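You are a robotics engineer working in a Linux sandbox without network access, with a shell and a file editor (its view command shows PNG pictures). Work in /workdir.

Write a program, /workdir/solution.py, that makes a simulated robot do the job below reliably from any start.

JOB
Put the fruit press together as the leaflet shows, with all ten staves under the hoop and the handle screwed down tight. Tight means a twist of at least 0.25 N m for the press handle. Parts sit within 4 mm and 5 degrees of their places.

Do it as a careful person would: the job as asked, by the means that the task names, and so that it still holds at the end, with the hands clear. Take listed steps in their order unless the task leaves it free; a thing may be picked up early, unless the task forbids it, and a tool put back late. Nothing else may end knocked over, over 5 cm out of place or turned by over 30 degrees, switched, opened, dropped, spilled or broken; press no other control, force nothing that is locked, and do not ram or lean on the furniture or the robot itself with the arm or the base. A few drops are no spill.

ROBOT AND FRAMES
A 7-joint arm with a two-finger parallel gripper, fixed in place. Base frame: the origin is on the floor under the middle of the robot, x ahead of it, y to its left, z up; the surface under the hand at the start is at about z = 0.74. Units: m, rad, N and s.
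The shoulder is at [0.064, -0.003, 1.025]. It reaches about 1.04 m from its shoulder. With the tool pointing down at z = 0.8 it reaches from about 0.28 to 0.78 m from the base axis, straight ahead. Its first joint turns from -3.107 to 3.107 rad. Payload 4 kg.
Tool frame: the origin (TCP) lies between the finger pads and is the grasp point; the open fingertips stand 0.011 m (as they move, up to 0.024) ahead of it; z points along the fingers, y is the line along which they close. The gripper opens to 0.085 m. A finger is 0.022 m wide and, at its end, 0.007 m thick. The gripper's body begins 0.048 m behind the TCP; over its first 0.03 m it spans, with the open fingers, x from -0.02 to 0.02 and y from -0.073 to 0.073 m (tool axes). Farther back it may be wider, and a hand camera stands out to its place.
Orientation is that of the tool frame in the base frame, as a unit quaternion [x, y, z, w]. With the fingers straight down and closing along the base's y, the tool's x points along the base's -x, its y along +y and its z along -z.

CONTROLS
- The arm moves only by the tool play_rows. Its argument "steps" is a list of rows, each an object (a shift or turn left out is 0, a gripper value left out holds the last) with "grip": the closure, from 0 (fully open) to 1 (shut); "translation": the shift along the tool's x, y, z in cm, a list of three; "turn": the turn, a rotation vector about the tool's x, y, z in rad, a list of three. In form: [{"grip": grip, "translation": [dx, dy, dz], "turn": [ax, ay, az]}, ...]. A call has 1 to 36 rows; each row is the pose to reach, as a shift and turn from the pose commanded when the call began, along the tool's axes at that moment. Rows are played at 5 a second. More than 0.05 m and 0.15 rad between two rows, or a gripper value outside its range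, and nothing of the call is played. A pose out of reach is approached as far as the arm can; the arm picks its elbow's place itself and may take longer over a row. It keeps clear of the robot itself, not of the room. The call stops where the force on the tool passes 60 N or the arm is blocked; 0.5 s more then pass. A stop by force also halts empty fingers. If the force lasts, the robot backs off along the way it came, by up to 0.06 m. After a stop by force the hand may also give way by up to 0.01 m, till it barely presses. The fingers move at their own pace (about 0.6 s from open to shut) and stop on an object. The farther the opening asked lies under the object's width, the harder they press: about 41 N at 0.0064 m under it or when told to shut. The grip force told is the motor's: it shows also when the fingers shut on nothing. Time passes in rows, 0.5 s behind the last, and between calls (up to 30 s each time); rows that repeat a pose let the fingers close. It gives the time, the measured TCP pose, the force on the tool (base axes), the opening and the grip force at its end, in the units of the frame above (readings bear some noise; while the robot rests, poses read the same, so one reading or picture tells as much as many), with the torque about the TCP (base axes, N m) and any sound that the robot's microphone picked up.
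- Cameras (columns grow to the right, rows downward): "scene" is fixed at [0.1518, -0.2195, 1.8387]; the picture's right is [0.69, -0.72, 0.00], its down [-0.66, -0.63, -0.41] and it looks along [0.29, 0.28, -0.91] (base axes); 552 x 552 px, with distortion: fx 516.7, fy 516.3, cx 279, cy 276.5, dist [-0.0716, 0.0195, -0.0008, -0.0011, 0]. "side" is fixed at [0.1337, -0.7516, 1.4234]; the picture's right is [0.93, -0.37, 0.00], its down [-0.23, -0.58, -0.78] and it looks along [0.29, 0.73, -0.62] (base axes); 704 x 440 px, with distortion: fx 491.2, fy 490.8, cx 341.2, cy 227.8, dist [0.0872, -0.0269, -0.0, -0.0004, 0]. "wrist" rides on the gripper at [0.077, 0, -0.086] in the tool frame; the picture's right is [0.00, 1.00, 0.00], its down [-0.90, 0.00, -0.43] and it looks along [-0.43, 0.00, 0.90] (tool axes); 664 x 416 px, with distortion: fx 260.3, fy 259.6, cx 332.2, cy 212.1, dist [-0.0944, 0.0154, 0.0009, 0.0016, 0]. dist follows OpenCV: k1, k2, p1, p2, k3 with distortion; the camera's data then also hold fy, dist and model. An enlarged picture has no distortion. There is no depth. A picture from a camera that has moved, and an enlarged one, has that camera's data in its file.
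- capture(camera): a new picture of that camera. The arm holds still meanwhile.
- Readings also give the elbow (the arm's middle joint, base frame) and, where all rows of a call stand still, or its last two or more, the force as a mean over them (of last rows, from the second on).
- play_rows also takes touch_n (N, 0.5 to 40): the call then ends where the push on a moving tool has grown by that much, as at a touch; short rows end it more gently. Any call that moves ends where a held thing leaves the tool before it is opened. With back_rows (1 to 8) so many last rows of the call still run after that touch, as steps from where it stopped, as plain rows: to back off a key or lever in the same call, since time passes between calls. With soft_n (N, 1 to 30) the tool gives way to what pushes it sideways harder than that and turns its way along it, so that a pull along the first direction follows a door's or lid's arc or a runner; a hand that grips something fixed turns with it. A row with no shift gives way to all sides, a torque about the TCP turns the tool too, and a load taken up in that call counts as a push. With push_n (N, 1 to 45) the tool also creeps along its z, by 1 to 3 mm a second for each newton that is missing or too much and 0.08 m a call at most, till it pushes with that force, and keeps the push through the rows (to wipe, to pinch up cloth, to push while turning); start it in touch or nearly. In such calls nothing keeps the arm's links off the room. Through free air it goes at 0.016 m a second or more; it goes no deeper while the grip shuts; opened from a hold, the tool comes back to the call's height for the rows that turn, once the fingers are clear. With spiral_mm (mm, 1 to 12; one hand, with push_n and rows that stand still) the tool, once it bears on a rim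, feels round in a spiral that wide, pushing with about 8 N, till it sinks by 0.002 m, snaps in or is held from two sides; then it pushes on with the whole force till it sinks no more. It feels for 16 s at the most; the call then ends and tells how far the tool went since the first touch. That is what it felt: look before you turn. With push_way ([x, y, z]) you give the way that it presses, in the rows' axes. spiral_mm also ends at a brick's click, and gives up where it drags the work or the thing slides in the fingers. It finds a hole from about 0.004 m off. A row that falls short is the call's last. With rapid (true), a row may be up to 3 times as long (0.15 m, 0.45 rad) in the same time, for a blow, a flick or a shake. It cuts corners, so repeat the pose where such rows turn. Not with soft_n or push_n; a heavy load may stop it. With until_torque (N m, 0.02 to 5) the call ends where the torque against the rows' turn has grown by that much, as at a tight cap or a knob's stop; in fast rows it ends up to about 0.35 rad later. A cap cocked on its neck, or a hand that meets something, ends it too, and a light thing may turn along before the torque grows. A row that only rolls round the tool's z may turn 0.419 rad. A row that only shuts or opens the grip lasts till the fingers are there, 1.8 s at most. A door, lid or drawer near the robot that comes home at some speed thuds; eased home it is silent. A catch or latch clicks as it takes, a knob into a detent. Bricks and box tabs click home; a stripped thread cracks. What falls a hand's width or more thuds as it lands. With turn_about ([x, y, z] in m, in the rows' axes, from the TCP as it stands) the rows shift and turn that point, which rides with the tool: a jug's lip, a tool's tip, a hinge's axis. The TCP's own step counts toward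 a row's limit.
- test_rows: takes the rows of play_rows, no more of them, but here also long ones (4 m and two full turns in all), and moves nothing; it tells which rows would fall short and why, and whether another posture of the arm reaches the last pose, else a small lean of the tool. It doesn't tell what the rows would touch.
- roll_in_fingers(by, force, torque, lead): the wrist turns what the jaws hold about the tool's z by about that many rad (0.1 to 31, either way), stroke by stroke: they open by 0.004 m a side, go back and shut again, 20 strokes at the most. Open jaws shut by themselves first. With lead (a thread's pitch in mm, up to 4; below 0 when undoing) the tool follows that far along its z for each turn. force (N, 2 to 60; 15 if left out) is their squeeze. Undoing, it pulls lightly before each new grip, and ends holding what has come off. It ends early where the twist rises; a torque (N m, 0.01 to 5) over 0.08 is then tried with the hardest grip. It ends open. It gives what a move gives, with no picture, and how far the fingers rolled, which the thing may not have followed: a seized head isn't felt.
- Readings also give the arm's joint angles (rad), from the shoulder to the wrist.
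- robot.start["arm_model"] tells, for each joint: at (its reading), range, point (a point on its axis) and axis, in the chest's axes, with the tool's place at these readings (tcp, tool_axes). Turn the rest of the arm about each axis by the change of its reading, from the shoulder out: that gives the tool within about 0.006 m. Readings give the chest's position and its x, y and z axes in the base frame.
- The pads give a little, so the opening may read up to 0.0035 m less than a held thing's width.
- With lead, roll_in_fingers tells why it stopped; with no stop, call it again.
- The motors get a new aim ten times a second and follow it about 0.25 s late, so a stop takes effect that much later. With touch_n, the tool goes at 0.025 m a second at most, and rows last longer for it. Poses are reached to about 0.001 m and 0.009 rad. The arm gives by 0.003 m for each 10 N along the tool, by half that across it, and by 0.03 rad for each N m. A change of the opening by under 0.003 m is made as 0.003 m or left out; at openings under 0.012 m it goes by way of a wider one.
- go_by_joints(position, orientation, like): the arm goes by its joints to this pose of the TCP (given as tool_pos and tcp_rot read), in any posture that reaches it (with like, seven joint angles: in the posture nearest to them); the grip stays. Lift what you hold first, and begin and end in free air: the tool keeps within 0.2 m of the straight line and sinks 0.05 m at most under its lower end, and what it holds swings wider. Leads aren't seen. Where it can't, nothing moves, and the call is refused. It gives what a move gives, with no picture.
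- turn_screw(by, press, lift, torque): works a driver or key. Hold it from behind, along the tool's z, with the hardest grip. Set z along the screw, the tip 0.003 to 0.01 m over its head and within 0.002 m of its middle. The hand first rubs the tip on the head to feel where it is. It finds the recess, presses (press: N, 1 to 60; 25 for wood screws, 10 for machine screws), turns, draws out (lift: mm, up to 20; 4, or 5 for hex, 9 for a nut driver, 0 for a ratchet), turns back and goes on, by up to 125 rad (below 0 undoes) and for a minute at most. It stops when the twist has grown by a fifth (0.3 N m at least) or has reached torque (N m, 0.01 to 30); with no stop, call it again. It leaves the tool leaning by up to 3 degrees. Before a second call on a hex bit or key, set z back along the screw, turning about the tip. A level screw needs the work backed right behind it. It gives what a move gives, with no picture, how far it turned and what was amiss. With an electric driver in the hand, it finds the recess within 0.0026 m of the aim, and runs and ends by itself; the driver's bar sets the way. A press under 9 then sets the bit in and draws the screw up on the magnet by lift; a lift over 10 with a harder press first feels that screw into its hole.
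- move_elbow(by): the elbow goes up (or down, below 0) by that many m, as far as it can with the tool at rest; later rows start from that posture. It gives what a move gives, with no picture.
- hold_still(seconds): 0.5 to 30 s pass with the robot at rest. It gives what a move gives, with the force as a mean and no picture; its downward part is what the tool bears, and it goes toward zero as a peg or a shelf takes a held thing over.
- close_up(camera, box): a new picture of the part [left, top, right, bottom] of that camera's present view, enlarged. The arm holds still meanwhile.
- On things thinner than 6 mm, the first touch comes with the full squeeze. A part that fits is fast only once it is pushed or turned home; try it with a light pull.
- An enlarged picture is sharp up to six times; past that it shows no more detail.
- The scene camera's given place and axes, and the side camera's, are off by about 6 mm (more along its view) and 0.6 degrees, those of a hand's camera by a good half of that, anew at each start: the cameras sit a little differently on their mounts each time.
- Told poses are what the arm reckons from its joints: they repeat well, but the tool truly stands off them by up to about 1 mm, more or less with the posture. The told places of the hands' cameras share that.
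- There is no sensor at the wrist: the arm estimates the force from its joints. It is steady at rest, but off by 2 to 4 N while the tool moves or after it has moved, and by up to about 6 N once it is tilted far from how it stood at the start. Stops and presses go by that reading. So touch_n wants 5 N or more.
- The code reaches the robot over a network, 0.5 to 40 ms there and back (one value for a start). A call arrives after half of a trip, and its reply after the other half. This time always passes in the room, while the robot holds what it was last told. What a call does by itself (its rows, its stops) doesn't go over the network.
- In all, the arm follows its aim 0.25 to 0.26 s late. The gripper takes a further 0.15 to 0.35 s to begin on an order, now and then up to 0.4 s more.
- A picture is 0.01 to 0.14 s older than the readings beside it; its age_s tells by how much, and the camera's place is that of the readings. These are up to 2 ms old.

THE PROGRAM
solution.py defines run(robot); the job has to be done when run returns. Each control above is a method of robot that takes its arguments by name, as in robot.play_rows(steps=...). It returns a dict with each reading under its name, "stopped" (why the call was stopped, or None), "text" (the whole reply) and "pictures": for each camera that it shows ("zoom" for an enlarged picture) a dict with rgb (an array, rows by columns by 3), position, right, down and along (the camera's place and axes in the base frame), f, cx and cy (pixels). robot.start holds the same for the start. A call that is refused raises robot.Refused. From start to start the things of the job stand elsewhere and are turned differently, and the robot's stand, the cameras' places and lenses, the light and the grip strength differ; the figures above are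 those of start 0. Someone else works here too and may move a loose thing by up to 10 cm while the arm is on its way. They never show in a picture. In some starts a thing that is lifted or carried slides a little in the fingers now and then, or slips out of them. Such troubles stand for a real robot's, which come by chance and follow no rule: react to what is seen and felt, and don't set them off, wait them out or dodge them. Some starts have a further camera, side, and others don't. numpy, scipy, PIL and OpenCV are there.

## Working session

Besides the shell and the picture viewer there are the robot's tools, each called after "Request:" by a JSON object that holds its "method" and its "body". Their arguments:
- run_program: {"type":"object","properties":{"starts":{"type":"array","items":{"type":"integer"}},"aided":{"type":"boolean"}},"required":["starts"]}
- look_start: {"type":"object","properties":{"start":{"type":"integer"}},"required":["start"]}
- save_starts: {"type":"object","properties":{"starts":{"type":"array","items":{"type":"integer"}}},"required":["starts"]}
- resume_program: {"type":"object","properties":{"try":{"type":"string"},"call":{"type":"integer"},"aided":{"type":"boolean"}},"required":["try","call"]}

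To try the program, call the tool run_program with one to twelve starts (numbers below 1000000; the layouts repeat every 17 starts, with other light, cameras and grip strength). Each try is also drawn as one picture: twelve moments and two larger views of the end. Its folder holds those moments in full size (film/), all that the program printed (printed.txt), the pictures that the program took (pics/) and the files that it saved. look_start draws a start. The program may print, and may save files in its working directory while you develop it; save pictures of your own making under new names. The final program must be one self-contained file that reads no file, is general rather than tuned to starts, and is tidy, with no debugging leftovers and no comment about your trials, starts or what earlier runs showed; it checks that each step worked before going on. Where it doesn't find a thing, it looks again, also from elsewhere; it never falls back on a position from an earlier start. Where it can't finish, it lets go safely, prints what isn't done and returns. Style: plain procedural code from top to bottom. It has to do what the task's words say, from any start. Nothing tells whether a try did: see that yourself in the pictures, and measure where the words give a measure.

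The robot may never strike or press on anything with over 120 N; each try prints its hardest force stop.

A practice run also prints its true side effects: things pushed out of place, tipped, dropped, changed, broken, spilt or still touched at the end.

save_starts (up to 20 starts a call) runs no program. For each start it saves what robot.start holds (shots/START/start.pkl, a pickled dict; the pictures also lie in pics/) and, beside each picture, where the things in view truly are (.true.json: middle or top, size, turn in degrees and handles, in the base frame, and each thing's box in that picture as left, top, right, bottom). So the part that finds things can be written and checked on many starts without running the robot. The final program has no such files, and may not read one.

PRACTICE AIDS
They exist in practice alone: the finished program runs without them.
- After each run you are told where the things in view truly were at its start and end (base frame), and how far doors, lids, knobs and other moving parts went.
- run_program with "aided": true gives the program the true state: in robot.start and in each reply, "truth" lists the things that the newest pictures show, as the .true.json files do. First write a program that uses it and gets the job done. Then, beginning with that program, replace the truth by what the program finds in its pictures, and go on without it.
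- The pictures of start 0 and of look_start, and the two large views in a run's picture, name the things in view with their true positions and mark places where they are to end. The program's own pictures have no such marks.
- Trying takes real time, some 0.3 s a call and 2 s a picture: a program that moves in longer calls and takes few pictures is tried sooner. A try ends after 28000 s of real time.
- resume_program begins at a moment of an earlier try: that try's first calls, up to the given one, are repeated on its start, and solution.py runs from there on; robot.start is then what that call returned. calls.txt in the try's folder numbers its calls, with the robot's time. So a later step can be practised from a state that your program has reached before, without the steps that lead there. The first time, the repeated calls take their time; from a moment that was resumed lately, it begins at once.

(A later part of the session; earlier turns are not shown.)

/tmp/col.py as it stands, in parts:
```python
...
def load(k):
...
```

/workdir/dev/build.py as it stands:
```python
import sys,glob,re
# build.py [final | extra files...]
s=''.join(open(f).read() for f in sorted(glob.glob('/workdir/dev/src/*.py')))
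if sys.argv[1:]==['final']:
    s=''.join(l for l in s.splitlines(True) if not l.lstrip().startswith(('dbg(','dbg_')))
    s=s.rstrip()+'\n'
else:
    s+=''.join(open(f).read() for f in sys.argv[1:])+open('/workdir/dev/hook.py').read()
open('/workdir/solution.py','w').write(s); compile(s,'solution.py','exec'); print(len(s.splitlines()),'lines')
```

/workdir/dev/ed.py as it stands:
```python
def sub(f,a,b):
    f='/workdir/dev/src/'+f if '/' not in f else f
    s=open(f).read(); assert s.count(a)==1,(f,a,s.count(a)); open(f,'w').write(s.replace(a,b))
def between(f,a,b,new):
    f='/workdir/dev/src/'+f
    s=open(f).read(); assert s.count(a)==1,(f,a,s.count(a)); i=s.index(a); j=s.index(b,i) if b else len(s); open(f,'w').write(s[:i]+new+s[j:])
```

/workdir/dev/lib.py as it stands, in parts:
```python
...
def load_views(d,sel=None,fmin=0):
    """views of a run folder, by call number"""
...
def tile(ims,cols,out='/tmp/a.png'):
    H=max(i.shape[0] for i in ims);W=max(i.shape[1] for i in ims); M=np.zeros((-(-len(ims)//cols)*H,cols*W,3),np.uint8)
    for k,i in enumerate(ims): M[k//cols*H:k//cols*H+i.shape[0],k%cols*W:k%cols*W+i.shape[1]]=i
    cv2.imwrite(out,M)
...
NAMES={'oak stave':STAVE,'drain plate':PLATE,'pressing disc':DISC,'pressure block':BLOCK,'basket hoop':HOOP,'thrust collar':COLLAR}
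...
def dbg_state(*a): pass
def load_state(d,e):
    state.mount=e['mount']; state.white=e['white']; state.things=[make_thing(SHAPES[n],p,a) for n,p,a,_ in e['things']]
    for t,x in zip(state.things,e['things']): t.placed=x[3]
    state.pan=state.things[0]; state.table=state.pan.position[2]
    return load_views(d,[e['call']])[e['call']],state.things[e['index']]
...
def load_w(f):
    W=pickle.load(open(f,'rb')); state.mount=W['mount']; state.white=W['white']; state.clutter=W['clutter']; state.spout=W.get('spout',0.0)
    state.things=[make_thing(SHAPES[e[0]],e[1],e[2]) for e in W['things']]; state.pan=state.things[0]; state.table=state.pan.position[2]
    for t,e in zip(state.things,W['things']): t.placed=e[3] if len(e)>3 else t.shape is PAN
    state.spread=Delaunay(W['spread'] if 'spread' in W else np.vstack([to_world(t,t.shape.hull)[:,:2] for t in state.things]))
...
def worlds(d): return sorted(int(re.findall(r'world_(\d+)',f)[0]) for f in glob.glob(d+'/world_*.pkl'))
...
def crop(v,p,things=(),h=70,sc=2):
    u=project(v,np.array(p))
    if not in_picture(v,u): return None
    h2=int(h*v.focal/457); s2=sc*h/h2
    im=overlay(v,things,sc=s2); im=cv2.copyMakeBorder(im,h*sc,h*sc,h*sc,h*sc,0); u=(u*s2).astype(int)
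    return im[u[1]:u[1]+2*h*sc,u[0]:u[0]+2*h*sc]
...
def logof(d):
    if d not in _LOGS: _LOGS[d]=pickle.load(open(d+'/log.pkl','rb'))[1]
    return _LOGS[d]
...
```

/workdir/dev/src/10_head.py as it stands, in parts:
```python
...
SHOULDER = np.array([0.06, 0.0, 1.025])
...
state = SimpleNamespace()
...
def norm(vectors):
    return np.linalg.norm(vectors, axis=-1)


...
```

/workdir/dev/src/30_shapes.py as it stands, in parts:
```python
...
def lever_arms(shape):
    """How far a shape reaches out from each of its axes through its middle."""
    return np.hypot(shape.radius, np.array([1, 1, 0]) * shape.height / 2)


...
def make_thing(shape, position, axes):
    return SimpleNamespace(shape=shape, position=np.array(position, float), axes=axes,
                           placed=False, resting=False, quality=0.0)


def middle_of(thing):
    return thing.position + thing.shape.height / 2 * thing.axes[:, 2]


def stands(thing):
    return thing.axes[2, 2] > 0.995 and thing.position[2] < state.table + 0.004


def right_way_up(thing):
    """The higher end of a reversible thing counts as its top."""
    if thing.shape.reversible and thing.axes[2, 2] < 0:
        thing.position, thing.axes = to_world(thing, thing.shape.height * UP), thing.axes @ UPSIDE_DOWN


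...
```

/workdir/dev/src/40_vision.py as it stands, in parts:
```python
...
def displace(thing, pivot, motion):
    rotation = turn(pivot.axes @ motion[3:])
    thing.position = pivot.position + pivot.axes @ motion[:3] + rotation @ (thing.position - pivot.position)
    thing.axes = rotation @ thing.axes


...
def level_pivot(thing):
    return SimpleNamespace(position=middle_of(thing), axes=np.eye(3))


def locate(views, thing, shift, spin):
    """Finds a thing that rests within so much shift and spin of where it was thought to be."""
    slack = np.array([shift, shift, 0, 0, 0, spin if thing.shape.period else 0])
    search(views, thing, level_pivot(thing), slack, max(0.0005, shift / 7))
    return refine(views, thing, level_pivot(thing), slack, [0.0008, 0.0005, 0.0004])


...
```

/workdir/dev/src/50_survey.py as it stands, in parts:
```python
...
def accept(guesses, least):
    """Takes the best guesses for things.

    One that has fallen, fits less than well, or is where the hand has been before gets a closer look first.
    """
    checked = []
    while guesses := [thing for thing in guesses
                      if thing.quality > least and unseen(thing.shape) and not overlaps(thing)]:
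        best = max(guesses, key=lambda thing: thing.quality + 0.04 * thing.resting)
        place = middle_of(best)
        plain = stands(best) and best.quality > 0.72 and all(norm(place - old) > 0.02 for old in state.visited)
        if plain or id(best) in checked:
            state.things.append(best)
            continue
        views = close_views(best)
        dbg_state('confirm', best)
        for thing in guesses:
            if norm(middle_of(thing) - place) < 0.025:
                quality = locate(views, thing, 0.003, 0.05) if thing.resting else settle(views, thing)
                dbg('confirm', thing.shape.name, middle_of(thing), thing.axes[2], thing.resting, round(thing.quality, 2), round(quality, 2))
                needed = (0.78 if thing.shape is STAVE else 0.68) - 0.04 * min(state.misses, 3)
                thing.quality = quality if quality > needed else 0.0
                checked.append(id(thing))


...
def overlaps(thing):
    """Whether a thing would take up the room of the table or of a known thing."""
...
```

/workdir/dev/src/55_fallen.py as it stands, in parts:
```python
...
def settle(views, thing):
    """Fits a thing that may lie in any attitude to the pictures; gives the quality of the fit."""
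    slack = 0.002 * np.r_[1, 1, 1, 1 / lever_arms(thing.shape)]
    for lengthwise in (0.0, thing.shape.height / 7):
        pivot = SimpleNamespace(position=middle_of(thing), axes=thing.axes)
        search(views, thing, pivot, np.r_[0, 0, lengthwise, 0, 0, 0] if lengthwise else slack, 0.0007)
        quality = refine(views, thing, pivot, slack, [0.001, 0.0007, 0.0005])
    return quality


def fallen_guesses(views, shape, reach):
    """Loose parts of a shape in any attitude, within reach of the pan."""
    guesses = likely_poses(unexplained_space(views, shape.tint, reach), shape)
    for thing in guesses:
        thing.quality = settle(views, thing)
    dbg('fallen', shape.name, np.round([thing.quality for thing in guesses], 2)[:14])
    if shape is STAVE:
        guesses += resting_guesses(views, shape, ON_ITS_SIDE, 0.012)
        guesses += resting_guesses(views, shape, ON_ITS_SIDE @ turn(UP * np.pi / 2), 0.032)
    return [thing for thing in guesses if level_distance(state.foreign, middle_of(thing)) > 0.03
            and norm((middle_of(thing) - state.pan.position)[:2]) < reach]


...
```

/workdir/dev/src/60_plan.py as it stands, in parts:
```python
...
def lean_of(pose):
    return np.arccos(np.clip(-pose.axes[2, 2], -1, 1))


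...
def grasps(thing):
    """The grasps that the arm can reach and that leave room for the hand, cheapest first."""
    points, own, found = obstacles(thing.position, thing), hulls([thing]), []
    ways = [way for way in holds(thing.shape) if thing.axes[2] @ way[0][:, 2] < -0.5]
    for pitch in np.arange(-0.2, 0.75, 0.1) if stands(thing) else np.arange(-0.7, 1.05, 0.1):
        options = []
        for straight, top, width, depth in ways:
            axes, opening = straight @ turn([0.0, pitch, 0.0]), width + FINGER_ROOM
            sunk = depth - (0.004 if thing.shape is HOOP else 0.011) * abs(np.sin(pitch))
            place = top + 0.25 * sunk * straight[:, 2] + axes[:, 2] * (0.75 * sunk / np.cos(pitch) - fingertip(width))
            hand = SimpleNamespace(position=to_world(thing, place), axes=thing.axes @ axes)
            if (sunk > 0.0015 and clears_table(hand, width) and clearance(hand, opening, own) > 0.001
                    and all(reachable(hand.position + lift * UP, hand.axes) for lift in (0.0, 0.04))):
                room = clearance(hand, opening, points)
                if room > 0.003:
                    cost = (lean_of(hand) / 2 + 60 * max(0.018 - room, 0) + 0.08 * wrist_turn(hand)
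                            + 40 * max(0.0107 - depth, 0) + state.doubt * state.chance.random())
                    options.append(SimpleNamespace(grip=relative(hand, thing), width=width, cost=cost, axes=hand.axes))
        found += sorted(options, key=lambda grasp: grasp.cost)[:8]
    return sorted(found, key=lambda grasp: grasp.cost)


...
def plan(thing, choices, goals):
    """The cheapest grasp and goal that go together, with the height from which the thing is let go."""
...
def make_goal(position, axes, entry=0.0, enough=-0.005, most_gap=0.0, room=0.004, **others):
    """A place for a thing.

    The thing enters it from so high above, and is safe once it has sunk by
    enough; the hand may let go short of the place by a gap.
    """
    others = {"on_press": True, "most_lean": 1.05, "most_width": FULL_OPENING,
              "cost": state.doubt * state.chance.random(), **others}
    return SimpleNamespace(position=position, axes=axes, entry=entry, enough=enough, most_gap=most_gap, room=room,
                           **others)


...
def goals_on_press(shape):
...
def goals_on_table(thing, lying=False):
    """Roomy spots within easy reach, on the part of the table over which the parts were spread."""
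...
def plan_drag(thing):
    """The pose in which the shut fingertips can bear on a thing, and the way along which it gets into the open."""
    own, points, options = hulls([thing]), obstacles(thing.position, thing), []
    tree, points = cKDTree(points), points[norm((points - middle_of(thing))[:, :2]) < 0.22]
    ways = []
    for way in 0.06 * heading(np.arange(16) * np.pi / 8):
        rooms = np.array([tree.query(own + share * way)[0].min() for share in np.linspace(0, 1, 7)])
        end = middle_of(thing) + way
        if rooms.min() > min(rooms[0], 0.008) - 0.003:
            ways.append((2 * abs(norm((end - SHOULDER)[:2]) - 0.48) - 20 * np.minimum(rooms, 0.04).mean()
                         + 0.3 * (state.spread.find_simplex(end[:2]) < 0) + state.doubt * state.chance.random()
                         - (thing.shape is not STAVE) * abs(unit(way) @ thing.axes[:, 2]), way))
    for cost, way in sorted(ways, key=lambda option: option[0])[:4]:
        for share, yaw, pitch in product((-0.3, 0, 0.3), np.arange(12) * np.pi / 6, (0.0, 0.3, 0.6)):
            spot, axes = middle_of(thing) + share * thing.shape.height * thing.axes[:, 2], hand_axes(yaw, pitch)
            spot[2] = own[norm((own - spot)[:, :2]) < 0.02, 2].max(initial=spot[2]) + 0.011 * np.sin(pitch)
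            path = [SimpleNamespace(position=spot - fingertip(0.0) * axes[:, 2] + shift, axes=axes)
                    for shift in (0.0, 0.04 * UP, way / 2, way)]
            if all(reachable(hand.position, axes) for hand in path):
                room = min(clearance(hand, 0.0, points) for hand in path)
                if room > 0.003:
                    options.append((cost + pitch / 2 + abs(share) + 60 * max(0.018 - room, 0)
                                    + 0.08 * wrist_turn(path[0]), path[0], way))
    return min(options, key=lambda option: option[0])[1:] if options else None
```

```bash
cd /workdir/dev && python3 - <<'E'
exec(open('ed.py').read())
sub('60_plan.py',"for pitch in np.arange(-0.2, 0.75, 0.1) if stands(thing) else np.arange(-0.7, 1.05, 0.1):","for pitch in np.arange(-0.7, 1.35, 0.1):")
sub('60_plan.py','"most_lean": 1.05','"most_lean": 1.35')
sub('60_plan.py','(0.0, 0.3, 0.6)):','(0.0, 0.3, 0.6, 0.9, 1.2)):')
E
(python3 /tmp/q5.py 0 > /tmp/q5a.txt & python3 /tmp/q5.py 1 > /tmp/q5b.txt; wait); cat /tmp/q5a.txt /tmp/q5b.txt | grep -v layout
```

```text
10 stave [ 0.895 -0.069] r 0.838 0 drag True room 0.064
10 stave [0.871 0.005] r 0.811 0 drag False room 0.046
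1 block [0.812 0.412] r 0.857 0 drag False room 0.005
5 hoop [ 0.903 -0.081] r 0.847 56 drag True room 0.053
5 hoop [ 0.866 -0.15 ] r 0.82 91 drag True room 0.062
13 hoop [ 0.988 -0.382] r 1.003 0 drag False room 0.119
```

```bash
cd /workdir/dev && sed -n 56,175p ../runs/020_start128/dbg.txt | grep -E "block|TROUBLE" | cut -c1-170
```

```text
137 246.2 INJECT block 1 7 20 [0.4651, 0.3732, 0.9894] thud
138 250.4 TROUBLE the block has slipped from the grip [0.4645 0.3738 0.99  ] 0.0 None
167 275.0 block 0.023 [0.53 0.38 0.37 0.34 0.33]
167 275.0 is_at block 0.58 3.7
167 275.0 block 0.023 [0.53 0.51 0.39 0.38 0.28]
167 275.0 fallen block [0.66 0.64 0.57 0.65 0.61 0.51 0.48 0.46 0.46 0.43 0.6  0.52 0.54 0.58]
171 307.2 confirm block [0.444  0.4145 0.7588] [-0.0257  0.1493  0.9885] False 0.64 0.61
171 307.2 confirm block [0.4389 0.4149 0.7679] [0.2578 0.1098 0.9599] False 0.57 0.62
171 307.2 confirm block [0.4462 0.4149 0.7586] [-0.167  -0.2259  0.9597] False 0.65 0.62
171 307.2 confirm block [0.4448 0.4119 0.7699] [-0.1995 -0.0202  0.9797] False 0.61 0.59
175 315.1 confirm block [0.5767 0.3285 0.7852] [0.9577 0.246  0.1495] False 0.6 0.46
175 315.1 confirm block [0.5778 0.3214 0.7797] [-0.1027  0.9799  0.171 ] False 0.58 0.45
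175 315.1 confirm block [0.5767 0.338  0.7858] [0.2567 0.9544 0.1522] False 0.58 0.47
179 323.4 confirm block [0.5778 0.3826 0.7861] [-0.6835 -0.7148  0.1481] False 0.56 0.44
179 323.4 confirm block [0.5756 0.3808 0.7846] [-0.8281  0.4733  0.3005] False 0.57 0.49
191 342.8 fallen block [0.64 0.53 0.66 0.55 0.5  0.7  0.42 0.48 0.69 0.41 0.41 0.45 0.41 0.4 ]
195 358.8 confirm block [0.5223 0.0499 0.8765] [-0.0295 -0.0804  0.9963] False 0.64 0.51
195 358.8 confirm block [0.5241 0.0506 0.8743] [-0.1089 -0.0723  0.9914] False 0.66 0.52
199 368.0 confirm block [0.5205 0.0534 0.906 ] [0.     0.1465 0.9892] False 0.55 0.32
199 368.0 TROUBLE no block is to be seen where the hand can get at it [0.3917 0.1564 1.0203] 0.0853 None
227 393.2 block 0.023 [0.52 0.39 0.37 0.36 0.28]
227 393.2 is_at block 0.5 2.3
227 393.2 block 0.023 [0.52 0.5  0.22 0.2  0.17]
227 393.2 fallen block [0.58 0.62 0.58 0.64 0.63 0.51 0.41 0.46 0.41 0.35 0.56 0.62 0.42 0.49]
231 427.2 confirm block [0.4419 0.4125 0.7646] [ 0.0659 -0.3985  0.9148] False 0.58 0.69
231 427.2 confirm block [0.4448 0.413  0.762 ] [0.1128 0.1985 0.9736] False 0.62 0.7
231 427.2 confirm block [0.4422 0.413  0.7632] [ 0.2427 -0.3582  0.9015] False 0.58 0.68
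231 427.2 confirm block [0.4421 0.4125 0.7643] [-0.3358  0.2518  0.9077] False 0.63 0.69
231 427.2 plan block [0.32   0.4    0.7402] 1.1 lean 0.23 0.1 gap 0.0 width 0.052
235 438.6 pick block [0.4475 0.4133 0.7503] [3.518 4.407 0.   ] 0.39
235 438.6 TROUBLE the block is not where it was seen [0.4405 0.4134 0.8202] 0.0632 None
263 463.0 block 0.023 [0.61 0.46 0.36 0.36 0.34]
263 463.0 is_at block 0.74 1.3
263 463.0 block 0.023 [0.61 0.5  0.46 0.23 0.2 ]
263 463.0 fallen block [0.66 0.69 0.67 0.68 0.64 0.55 0.51 0.55 0.57 0.53 0.54 0.42 0.49 0.61]
267 493.0 confirm block [0.4448 0.4155 0.7585] [-0.0852  0.2675  0.9598] False 0.66 0.62
267 493.0 confirm block [0.4434 0.4155 0.7564] [-0.1913  0.0192  0.9813] False 0.69 0.62
267 493.0 confirm block [0.4448 0.4118 0.7692] [ 0.1271 -0.1672  0.9777] False 0.68 0.57
267 493.0 confirm block [0.4388 0.4133 0.7642] [-0.1778 -0.1787  0.9677] False 0.64 0.57
271 501.3 confirm block [0.4872 0.3108 0.7897] [-0.9041  0.4145 -0.1036] False 0.63 0.52
275 510.3 confirm block [0.5219 0.0513 0.8776] [ 0.0784 -0.1183  0.9899] False 0.62 0.5
280 519.6 confirm block [0.5757 0.3779 0.7812] [0.5414 0.8327 0.116 ] False 0.61 0.45
280 519.6 confirm block [0.5785 0.3629 0.7834] [0.0756 0.9869 0.1428] False 0.58 0.41
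284 527.6 confirm block [0.575  0.3388 0.7885] [-0.4325  0.8992  0.0664] False 0.55 0.45
284 527.6 confirm block [0.5752 0.331  0.7906] [ 0.8932 -0.442   0.0827] False 0.56 0.47
284 527.6 confirm block [0.5758 0.3434 0.7842] [0.0281 0.9966 0.0777] False 0.58 0.45
288 536.2 confirm block [0.4438 0.4074 0.7895] [-0.2742  0.0644  0.9595] False 0.55 0.38
288 536.2 confirm block [0.4448 0.405  0.7982] [-0.1656 -0.0422  0.9853] False 0.57 0.36
292 544.0 confirm block [0.5737 0.3302 0.7988] [-0.2061  0.9717  0.115 ] False 0.57 0.49
304 563.3 fallen block [0.57 0.48 0.5  0.72 0.49 0.7  0.45 0.74 0.45 0.47 0.43 0.44 0.45 0.36]
304 563.3 TROUBLE no block is to be seen where the hand can get at it [0.5577 0.011  1.0275] 0.0853 None
332 596.8 block 0.023 [0.51 0.4  0.36 0.36 0.28]
332 596.8 is_at block 0.62 3.8
332 596.8 block 0.023 [0.54 0.51 0.39 0.35 0.34]
332 596.8 fallen block [0.61 0.6  0.66 0.61 0.63 0.51 0.45 0.44 0.48 0.42 0.55 0.59 0.62 0.62]
336 627.0 confirm block [0.4389 0.413  0.7637] [-0.204   0.1352  0.9696] False 0.61 0.62
336 627.0 confirm block [0.4387 0.4132 0.7641] [0.2395 0.0014 0.9709] False 0.6 0.64
336 627.0 confirm block [0.4411 0.4133 0.7656] [-0.379   0.0629  0.9232] False 0.61 0.64
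336 627.0 confirm block [0.4432 0.4143 0.7616] [-0.1021 -0.1144  0.9882] False 0.63 0.62
340 634.9 confirm block [0.5778 0.3209 0.7798] [-0.0988  0.9809  0.1675] False 0.62 0.46
340 634.9 confirm block [0.5751 0.3368 0.7878] [ 0.3392 -0.9367  0.0863] False 0.6 0.39
344 643.3 confirm block [0.5014 0.4292 0.7816] [-0.2258 -0.9703  0.087 ] False 0.62 0.54
348 651.2 confirm block [0.578  0.3766 0.7845] [-0.846  -0.5133  0.1443] False 0.59 0.42
348 651.2 confirm block [0.5729 0.3652 0.7904] [ 0.7779 -0.566   0.273 ] False 0.62 0.36
348 651.2 confirm block [0.5729 0.3711 0.7919] [-0.8849  0.3558  0.3006] False 0.59 0.4
360 670.6 fallen block [0.68 0.48 0.54 0.5  0.63 0.49 0.7  0.42 0.7  0.44 0.46 0.42 0.47 0.41]
364 687.4 confirm block [0.5234 0.05   0.8759] [-0.0775  0.033   0.9964] False 0.68 0.51
364 687.4 confirm block [0.5236 0.0503 0.8761] [-0.0006  0.0785  0.9969] False 0.63 0.51
364 687.4 TROUBLE no block is to be seen where the hand can get at it [0.3907 0.1552 1.0197] 0.0853 None
392 713.0 block 0.023 [0.54 0.39 0.37 0.36 0.28]
392 713.0 is_at block 0.54 2.3
392 713.0 block 0.023 [0.54 0.53 0.26 0.2  0.17]
392 713.0 fallen block [0.64 0.73 0.63 0.63 0.63 0.52 0.48 0.35 0.38 0.44 0.45 0.47 0.59 0.46]
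396 748.3 confirm block [0.4452 0.413  0.7608] [ 0.1651 -0.1243  0.9784] False 0.64 0.69
396 748.3 confirm block [0.4464 0.413  0.7663] [0.6658 0.1182 0.7367] False 0.73 0.91
396 748.3 confirm block [0.4419 0.4122 0.7609] [ 0.2892 -0.3492  0.8913] False 0.63 0.7
396 748.3 plan block [0.32   0.4    0.7402] 0.71 lean 0.54 0.5 gap 0.0 width 0.052
399 760.6 pick block [0.4545 0.413  0.7574] [-0.2547 -0.0477  0.    ] 0.9
411 778.0 is_at block 0.99 1.4
411 778.0 plan block press 0.22 lean 0.0 0.0 gap 0.0 width 0.052
414 783.5 pick block [0.32   0.4    0.7402] [-0.5615  0.2848  0.    ] 0.99
```

```bash
cd /workdir/dev && cat > /tmp/q6.py <<'E'
exec(open('/workdir/dev/lib.py').read())
d='/workdir/runs/020_start128'
S=pickle.load(open(d+'/states.pkl','rb')); L=logof(d)
ims=[]
for e in S:
    if e['tag']=='confirm' and e['call'] in (171,231,267,336,396,175,179,195):
        v,t=load_state(d,e); ns=[i+1 for i,l in enumerate(L[:e['call']]) if l[0]=='close_up'][-2:]
        V=list(load_views(d,ns).values()); state.things=[x for x in state.things if x is not t]
        t0=time.time(); R=[]
        for k in range(16):
            u=make_thing(t.shape,t.position,t.axes)
            displace(u,level_pivot(u),state.chance.normal(size=6)*0.005*np.r_[0.4,0.4,0.4,2/lever_arms(u.shape)]*(k>0))
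            settle(V,u); R.append((settle(V,u),u))
        q,u=max(R,key=lambda r:r[0])
        print(e['call'],np.round([r[0] for r in R],2),middle_of(u),u.axes[:,2],round(time.time()-t0,1))
        if e['call'] in (171,231): ims+=[crop(v,middle_of(u),[u]) for v in V]
tile(ims,4)
E
python3 /tmp/q6.py
```

```text
171 [0.61 0.6  0.67 0.54 0.63 0.58 0.44 0.59 0.6  0.84 0.67 0.48 0.66 0.57 0.54 0.65] [0.4466 0.4131 0.7659] [-0.6823 -0.0332  0.7303] 1.1
175 [0.41 0.36 0.55 0.26 0.54 0.4  0.32 0.53 0.39 0.47 0.36 0.32 0.3  0.43 0.42 0.45] [0.5664 0.3288 0.7845] [0.9986 0.0089 0.0529] 1.1
179 [0.48 0.31 0.26 0.51 0.33 0.35 0.28 0.37 0.28 0.39 0.54 0.43 0.38 0.34 0.35 0.47] [0.5775 0.378  0.782 ] [0.9299 0.002  0.3678] 1.1
195 [0.49 0.52 0.46 0.49 0.53 0.57 0.51 0.44 0.58 0.5  0.56 0.38 0.54 0.46 0.38 0.53] [0.5209 0.0482 0.8777] [-0.1841  0.641   0.7452] 1.2
231 [0.7  0.65 0.82 0.39 0.7  0.57 0.49 0.48 0.62 0.65 0.67 0.67 0.69 0.95 0.65 0.46] [0.4464 0.4129 0.766 ] [-0.6745 -0.0036  0.7383] 1.1
267 [0.66 0.61 0.56 0.65 0.54 0.56 0.59 0.56 0.62 0.69 0.55 0.52 0.61 0.66 0.56 0.69] [0.4471 0.4145 0.7584] [-0.5676 -0.1885  0.8015] 1.1
336 [0.67 0.68 0.67 0.94 0.46 0.65 0.94 0.59 0.57 0.63 0.67 0.53 0.59 0.7  0.52 0.68] [0.4465 0.4129 0.766 ] [-0.6733 -0.0003  0.7394] 1.1
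396 [0.91 0.67 0.65 0.57 0.62 0.7  0.67 0.46 0.68 0.46 0.55 0.67 0.63 0.55 0.69 0.9 ] [0.4464 0.413  0.7663] [-0.6761 -0.0021  0.7368] 1.0
```

```bash
cd /workdir/dev && python3 - <<'E'
exec(open('ed.py').read())
sub('55_fallen.py','''def fallen_guesses(views''','''def try_attitudes(views, thing):
    """Tries poses round about that of a fallen thing, and takes the first that fits the pictures really well."""
    for trial in range(40):
        guess = make_thing(thing.shape, thing.position, thing.axes)
        motion = 0.002 * np.r_[1, 1, 1, 5 / lever_arms(thing.shape)] * state.chance.normal(size=6)
        displace(guess, own_pivot(guess), motion * (trial > 0))
        settle(views, guess)
        if settle(views, guess) > 0.85 and not overlaps(guess):
            right_way_up(guess)
            thing.position, thing.axes = guess.position, guess.axes
            return


def fallen_guesses(views''')
sub('55_fallen.py','''        pivot = SimpleNamespace(position=middle_of(thing), axes=thing.axes)
''','''        pivot = own_pivot(thing)
''')
sub('40_vision.py','''def locate(views''','''def own_pivot(thing):
    return SimpleNamespace(position=middle_of(thing), axes=thing.axes)


def locate(views''')
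sub('50_survey.py','''        dbg_state('confirm', best)
''','''        dbg_state('confirm', best)
        if not best.resting:
            try_attitudes(views, best)
''')
E
cat > /tmp/q7.py <<'E'
exec(open('/workdir/dev/lib.py').read())
import sys
for d in sorted(glob.glob('/workdir/runs/020_start*'))[int(sys.argv[1])::2]:
    S=pickle.load(open(d+'/states.pkl','rb')); L=logof(d)
    for e in S:
        if e['tag']=='confirm':
            v,t=load_state(d,e); ns=[i+1 for i,l in enumerate(L[:e['call']]) if l[0]=='close_up'][-2:]
            state.things=[x for x in state.things if x is not t]
            if stands(t): continue
            V=list(load_views(d,ns).values())
            u=make_thing(t.shape,t.position,t.axes); q0=settle(V,u)
            t0=time.time(); try_attitudes(V,t); q1=settle(V,t)
            if q1>q0+0.08:
                T=[x for x in (L[ns[-1]-1][2].get('truth') or [])+(L[ns[0]-1][2].get('truth') or []) if NAMES.get(x['name']) is t.shape]
                b=min(T,key=lambda x:norm(x['centre']-middle_of(t)),default=None)
                print(d[-3:],e['call'],t.shape.name,round(q0,2),round(q1,2),'%.1fs'%(time.time()-t0),middle_of(t),round(np.degrees(np.arccos(t.axes[2,2]))),b and (round(1000*norm(b['centre']-middle_of(t))),b['tilt']),flush=True)
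E
(python3 /tmp/q7.py 0 > /tmp/q5a.txt & python3 /tmp/q7.py 1 > /tmp/q5b.txt; wait); cat /tmp/q5a.txt /tmp/q5b.txt
```

```text
128 171 block 0.62 0.91 3.8s [0.4465 0.413  0.7665] 42 (2, 137)
128 231 block 0.69 0.93 0.5s [0.4464 0.4129 0.7661] 42 (1, 137)
128 336 block 0.62 0.92 0.7s [0.4465 0.4129 0.766 ] 42 (1, 137)
```

```bash
cd /workdir/dev && cat > /tmp/q8.py <<'E'
exec(open('/workdir/dev/lib.py').read())
d='/workdir/runs/020_start129'
for f in [d+'/world_%d.pkl'%worlds(d)[-1],'/workdir/runs/020_start127/world_244.pkl']+sorted(glob.glob('/workdir/dev/case_*.pkl')):
    load_w(f)
    print(f)
    for t in state.things:
        if not t.placed and (not stands(t) or norm((t.position-SHOULDER)[:2])>0.9):
            t0=time.time(); G=grasps(t); t1=time.time()
            p=plan(t,G,goals_on_table(t)); t2=time.time()
            q=plan(t,G,goals_on_table(t,lying=True)); t3=time.time(); d=plan_drag(t)
            print(' ',t.shape.name,middle_of(t),t.axes[:,2],len(G),'%.1f %.1f %.1f'%(t1-t0,t2-t1,time.time()-t3), p and (round(p.cost,2),p.goal.position,round(lean_of(p.grasp),2),p.gap), q and (round(q.cost,2),q.goal.position), d and (d[1],lean_of(d[0])))
            if stands(t):
                p=plan(t,G,goals_on_press(t.shape)); print('   press',p and (round(p.cost,2),p.goal.position,round(lean_of(p.grasp),2),p.gap))
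E
python3 /tmp/q8.py
```

```text
/workdir/runs/020_start129/world_752.pkl
  hoop [ 0.6106 -0.1833  0.8165] [ 0.858  -0.3457  0.3799] 0 0.0 0.0 9.7 None None (array([ 0.0554, -0.023 ,  0.    ]), np.float64(0.0))
/workdir/runs/020_start127/world_244.pkl
  block [0.7853 0.638  0.753 ] [0. 0. 1.] 4 0.2 0.1 0.1 (np.float64(1.41), array([0.36 , 0.38 , 0.741]), np.float64(0.9), np.float64(0.0)) (np.float64(1.19), array([0.3303, 0.3871, 0.7669])) None
   press (np.float64(1.27), array([0.5234, 0.0008, 0.87  ]), np.float64(0.9), np.float64(0.0))
/workdir/dev/case_016_start102_284.pkl
  stave [0.5469 0.1162 0.745 ] [-0.9001  0.4352 -0.0188] 15 0.7 0.1 8.0 (np.float64(2.05), array([0.36  , 0.38  , 0.8351]), np.float64(0.28), np.float64(0.0)) (np.float64(0.93), array([0.3598, 0.3741, 0.7461])) (array([0.06, 0.  , 0.  ]), np.float64(0.0))
  block [0.652  0.0302 0.7671] [-0.6944 -0.7189 -0.0318] 63 1.5 0.1 7.4 None (np.float64(0.54), array([ 0.4665, -0.2499,  0.766 ])) (array([0.0424, 0.0424, 0.    ]), np.float64(0.0))
/workdir/dev/case_016_start103_230.pkl
  stave [0.5898 0.5661 0.7461] [-0.3131  0.9497  0.    ] 0 0.2 0.0 0.5 None None (array([0.06, 0.  , 0.  ]), np.float64(0.3000000000000005))
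  block [0.6707 0.4549 0.7631] [-0.2958 -0.6227  0.7244] 48 0.6 0.4 1.2 (np.float64(0.98), array([ 0.44  , -0.3   ,  0.7401]), np.float64(0.45), np.float64(0.0)) (np.float64(1.2), array([ 0.428 , -0.311 ,  0.7661])) (array([-0.06,  0.  ,  0.  ]), np.float64(0.3000000000000005))
/workdir/dev/case_016_start107_600.pkl
  stave [ 0.4411 -0.0185  0.7474] [0.819  0.5738 0.0086] 0 0.8 0.0 5.9 None None (array([0.  , 0.06, 0.  ]), np.float64(0.0))
  stave [ 0.5329 -0.043   0.8397] [ 0.0543 -0.5943  0.8024] 84 1.8 0.5 9.7 (np.float64(1.23), array([ 0.46  , -0.28  ,  0.7406]), np.float64(0.13), np.float64(0.0)) (np.float64(1.45), array([ 0.5088, -0.2822,  0.7466])) (array([0.0424, 0.0424, 0.    ]), np.float64(0.0))
/workdir/dev/case_016_start107_933.pkl
  stave [ 0.4412 -0.0186  0.7474] [0.8207 0.5712 0.012 ] 0 0.6 0.0 5.8 None None (array([0.  , 0.06, 0.  ]), np.float64(0.0))
  stave [ 0.5048 -0.1807  0.8517] [0.0722 0.3021 0.9505] 28 0.3 0.3 7.8 (np.float64(1.08), array([ 0.46  , -0.28  ,  0.7406]), np.float64(0.02), np.float64(0.0)) (np.float64(2.08), array([ 0.5088, -0.2822,  0.7566])) (array([-0.023 , -0.0554,  0.    ]), np.float64(0.0))
  stave [ 0.5231 -0.0418  0.8368] [ 0.0435 -0.565   0.824 ] 80 2.0 0.4 11.6 (np.float64(1.03), array([ 0.46  , -0.28  ,  0.7406]), np.float64(0.08), np.float64(0.0)) (np.float64(1.19), array([ 0.5088, -0.2822,  0.7466])) (array([0.0424, 0.0424, 0.    ]), np.float64(0.0))
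```

View /workdir/runs/020_start129/film.png

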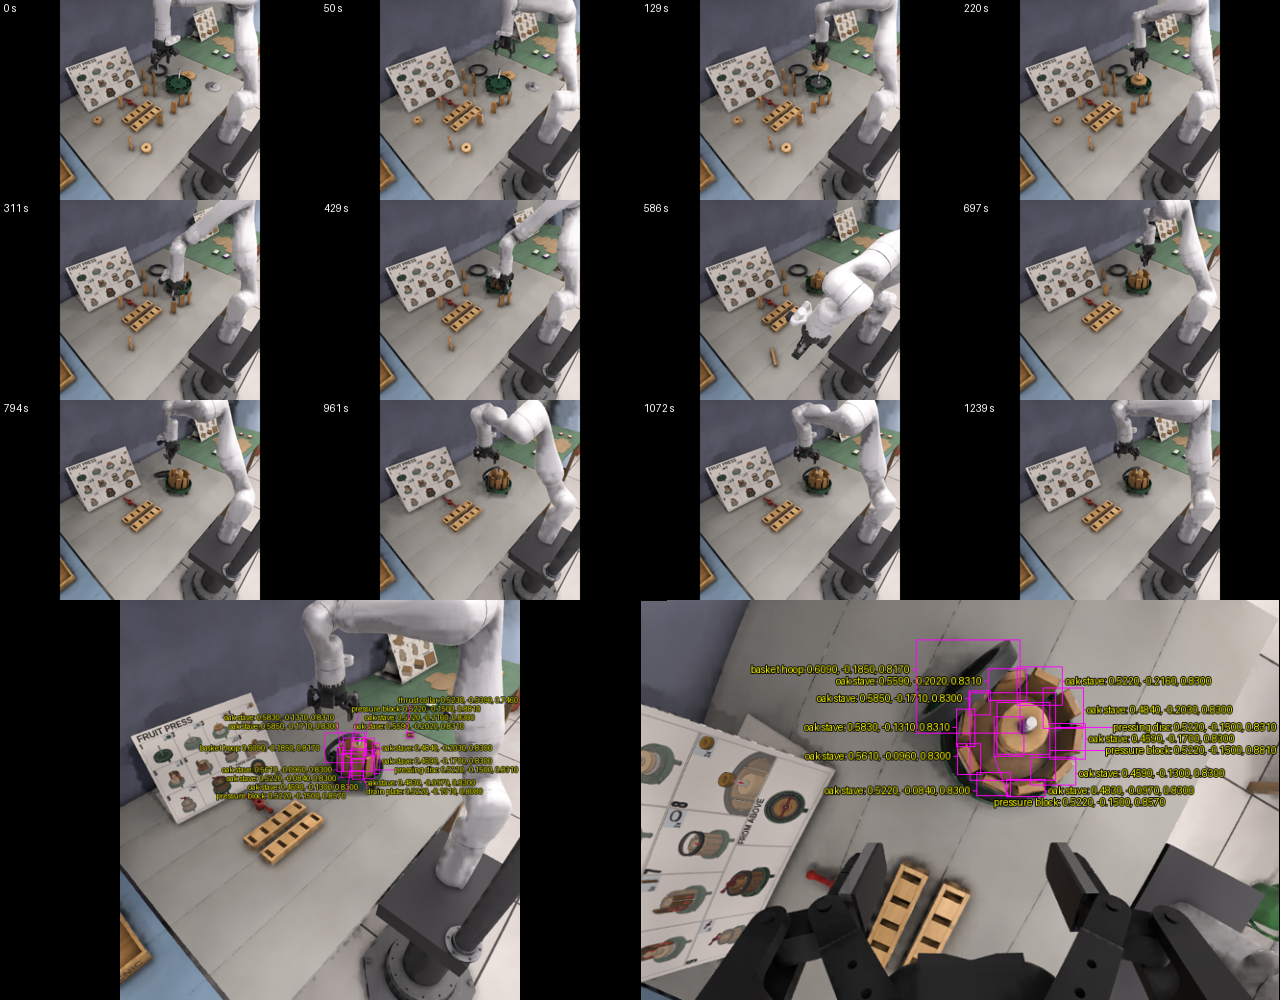

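```bash
cd /workdir/dev && python3 - <<'E'
exec(open('ed.py').read())
sub('60_plan.py',"way[0][:, 2] < -0.5]","way[0][:, 2] < -0.25]")
E
python3 /tmp/q8.py | head -5; for d in ../runs/01[5-9]_* ../runs/020_*; do awk -v d=$d '/INJECT/{inj=1} /TROUBLE.*slipped/{ if(!inj) print substr(d,9),$0; inj=0}' $d/dbg.txt; done | cut -c1-120
```

```text
/workdir/runs/020_start129/world_752.pkl
  hoop [ 0.6106 -0.1833  0.8165] [ 0.858  -0.3457  0.3799] 8 0.4 0.2 10.4 (np.float64(1.15), array([ 0.38  , -0.36  ,  0.7399]), np.float64(0.37), np.float64(0.0)) (np.float64(0.84), array([ 0.312 , -0.4052,  0.8189])) (array([ 0.0554, -0.023 ,  0.    ]), np.float64(0.0))
/workdir/runs/020_start127/world_244.pkl
  block [0.7853 0.638  0.753 ] [0. 0. 1.] 4 0.2 0.1 0.1 (np.float64(1.41), array([0.36 , 0.38 , 0.741]), np.float64(0.9), np.float64(0.0)) (np.float64(1.19), array([0.3303, 0.3871, 0.7669])) None
   press (np.float64(1.27), array([0.5234, 0.0008, 0.87  ]), np.float64(0.9), np.float64(0.0))
015_start29 248 417.9 TROUBLE the stave has slipped from the grip [0.76   0.1592 0.8748] 0.0 None
015_start30 220 374.2 TROUBLE the stave has slipped from the grip [0.678  0.0267 1.044 ] 0.0 thud
015_start34 309 497.7 TROUBLE the handle has slipped from the grip [0.6733 0.3688 0.8002] 0.0 None
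015_start36 349 561.6 TROUBLE the handle has slipped from the grip [0.7159 0.058  0.8035] 0.0 None
015_start37  48  97.9 TROUBLE the drain plate has slipped from the grip [ 0.5439 -0.2022  0.9891] 0.0 None
015_start37 220 387.8 TROUBLE the stave has slipped from the grip [0.526  0.1006 0.8661] 0.0 None
015_start38 275 482.0 TROUBLE the stave has slipped from the grip [0.3966 0.3378 1.0211] 0.0 thud
018_start111  65 129.8 TROUBLE the pressing disc has slipped from the grip [ 0.633  -0.1683  0.9376] 0.0016 None
018_start111 251 443.1 TROUBLE the block has slipped from the grip [0.3476 0.5177 0.9406] 0.0216 None
018_start111 650 1130.8 TROUBLE the stave has slipped from the grip [0.3198 0.4599 1.0098] 0.0 thud, thud
018_start111 759 1317.4 TROUBLE the collar has slipped from the grip [ 0.4964 -0.1369  0.8056] 0.0 None
018_start111 799 1377.3 TROUBLE the collar has slipped from the grip [ 0.4957 -0.1373  0.9507] 0.0 thud
018_start114 228 401.1 TROUBLE the stave has slipped from the grip [0.3173 0.0257 0.8732] 0.0 None
018_start115 212 396.5 TROUBLE the stave has slipped from the grip [0.6297 0.1282 1.0427] 0.0 thud
018_start115 380 758.7 TROUBLE the stave has slipped from the grip [0.5077 0.2033 0.9344] 0.0 None
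019_start117 232 387.6 TROUBLE the stave has slipped from the grip [0.4399 0.3314 0.8688] 0.0 None
020_start126 499 921.9 TROUBLE the stave has slipped from the grip [ 0.4328 -0.1448  0.9656] 0.0 thud
020_start126 648 1173.5 TROUBLE the stave has slipped from the grip [0.4172 0.3183 1.027 ] 0.0 thud
020_start128  64 125.6 TROUBLE the pressing disc has slipped from the grip [ 0.6353 -0.1681  0.8112] 0.0 None
```

```bash
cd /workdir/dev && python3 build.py
```

```text
1606 lines
```

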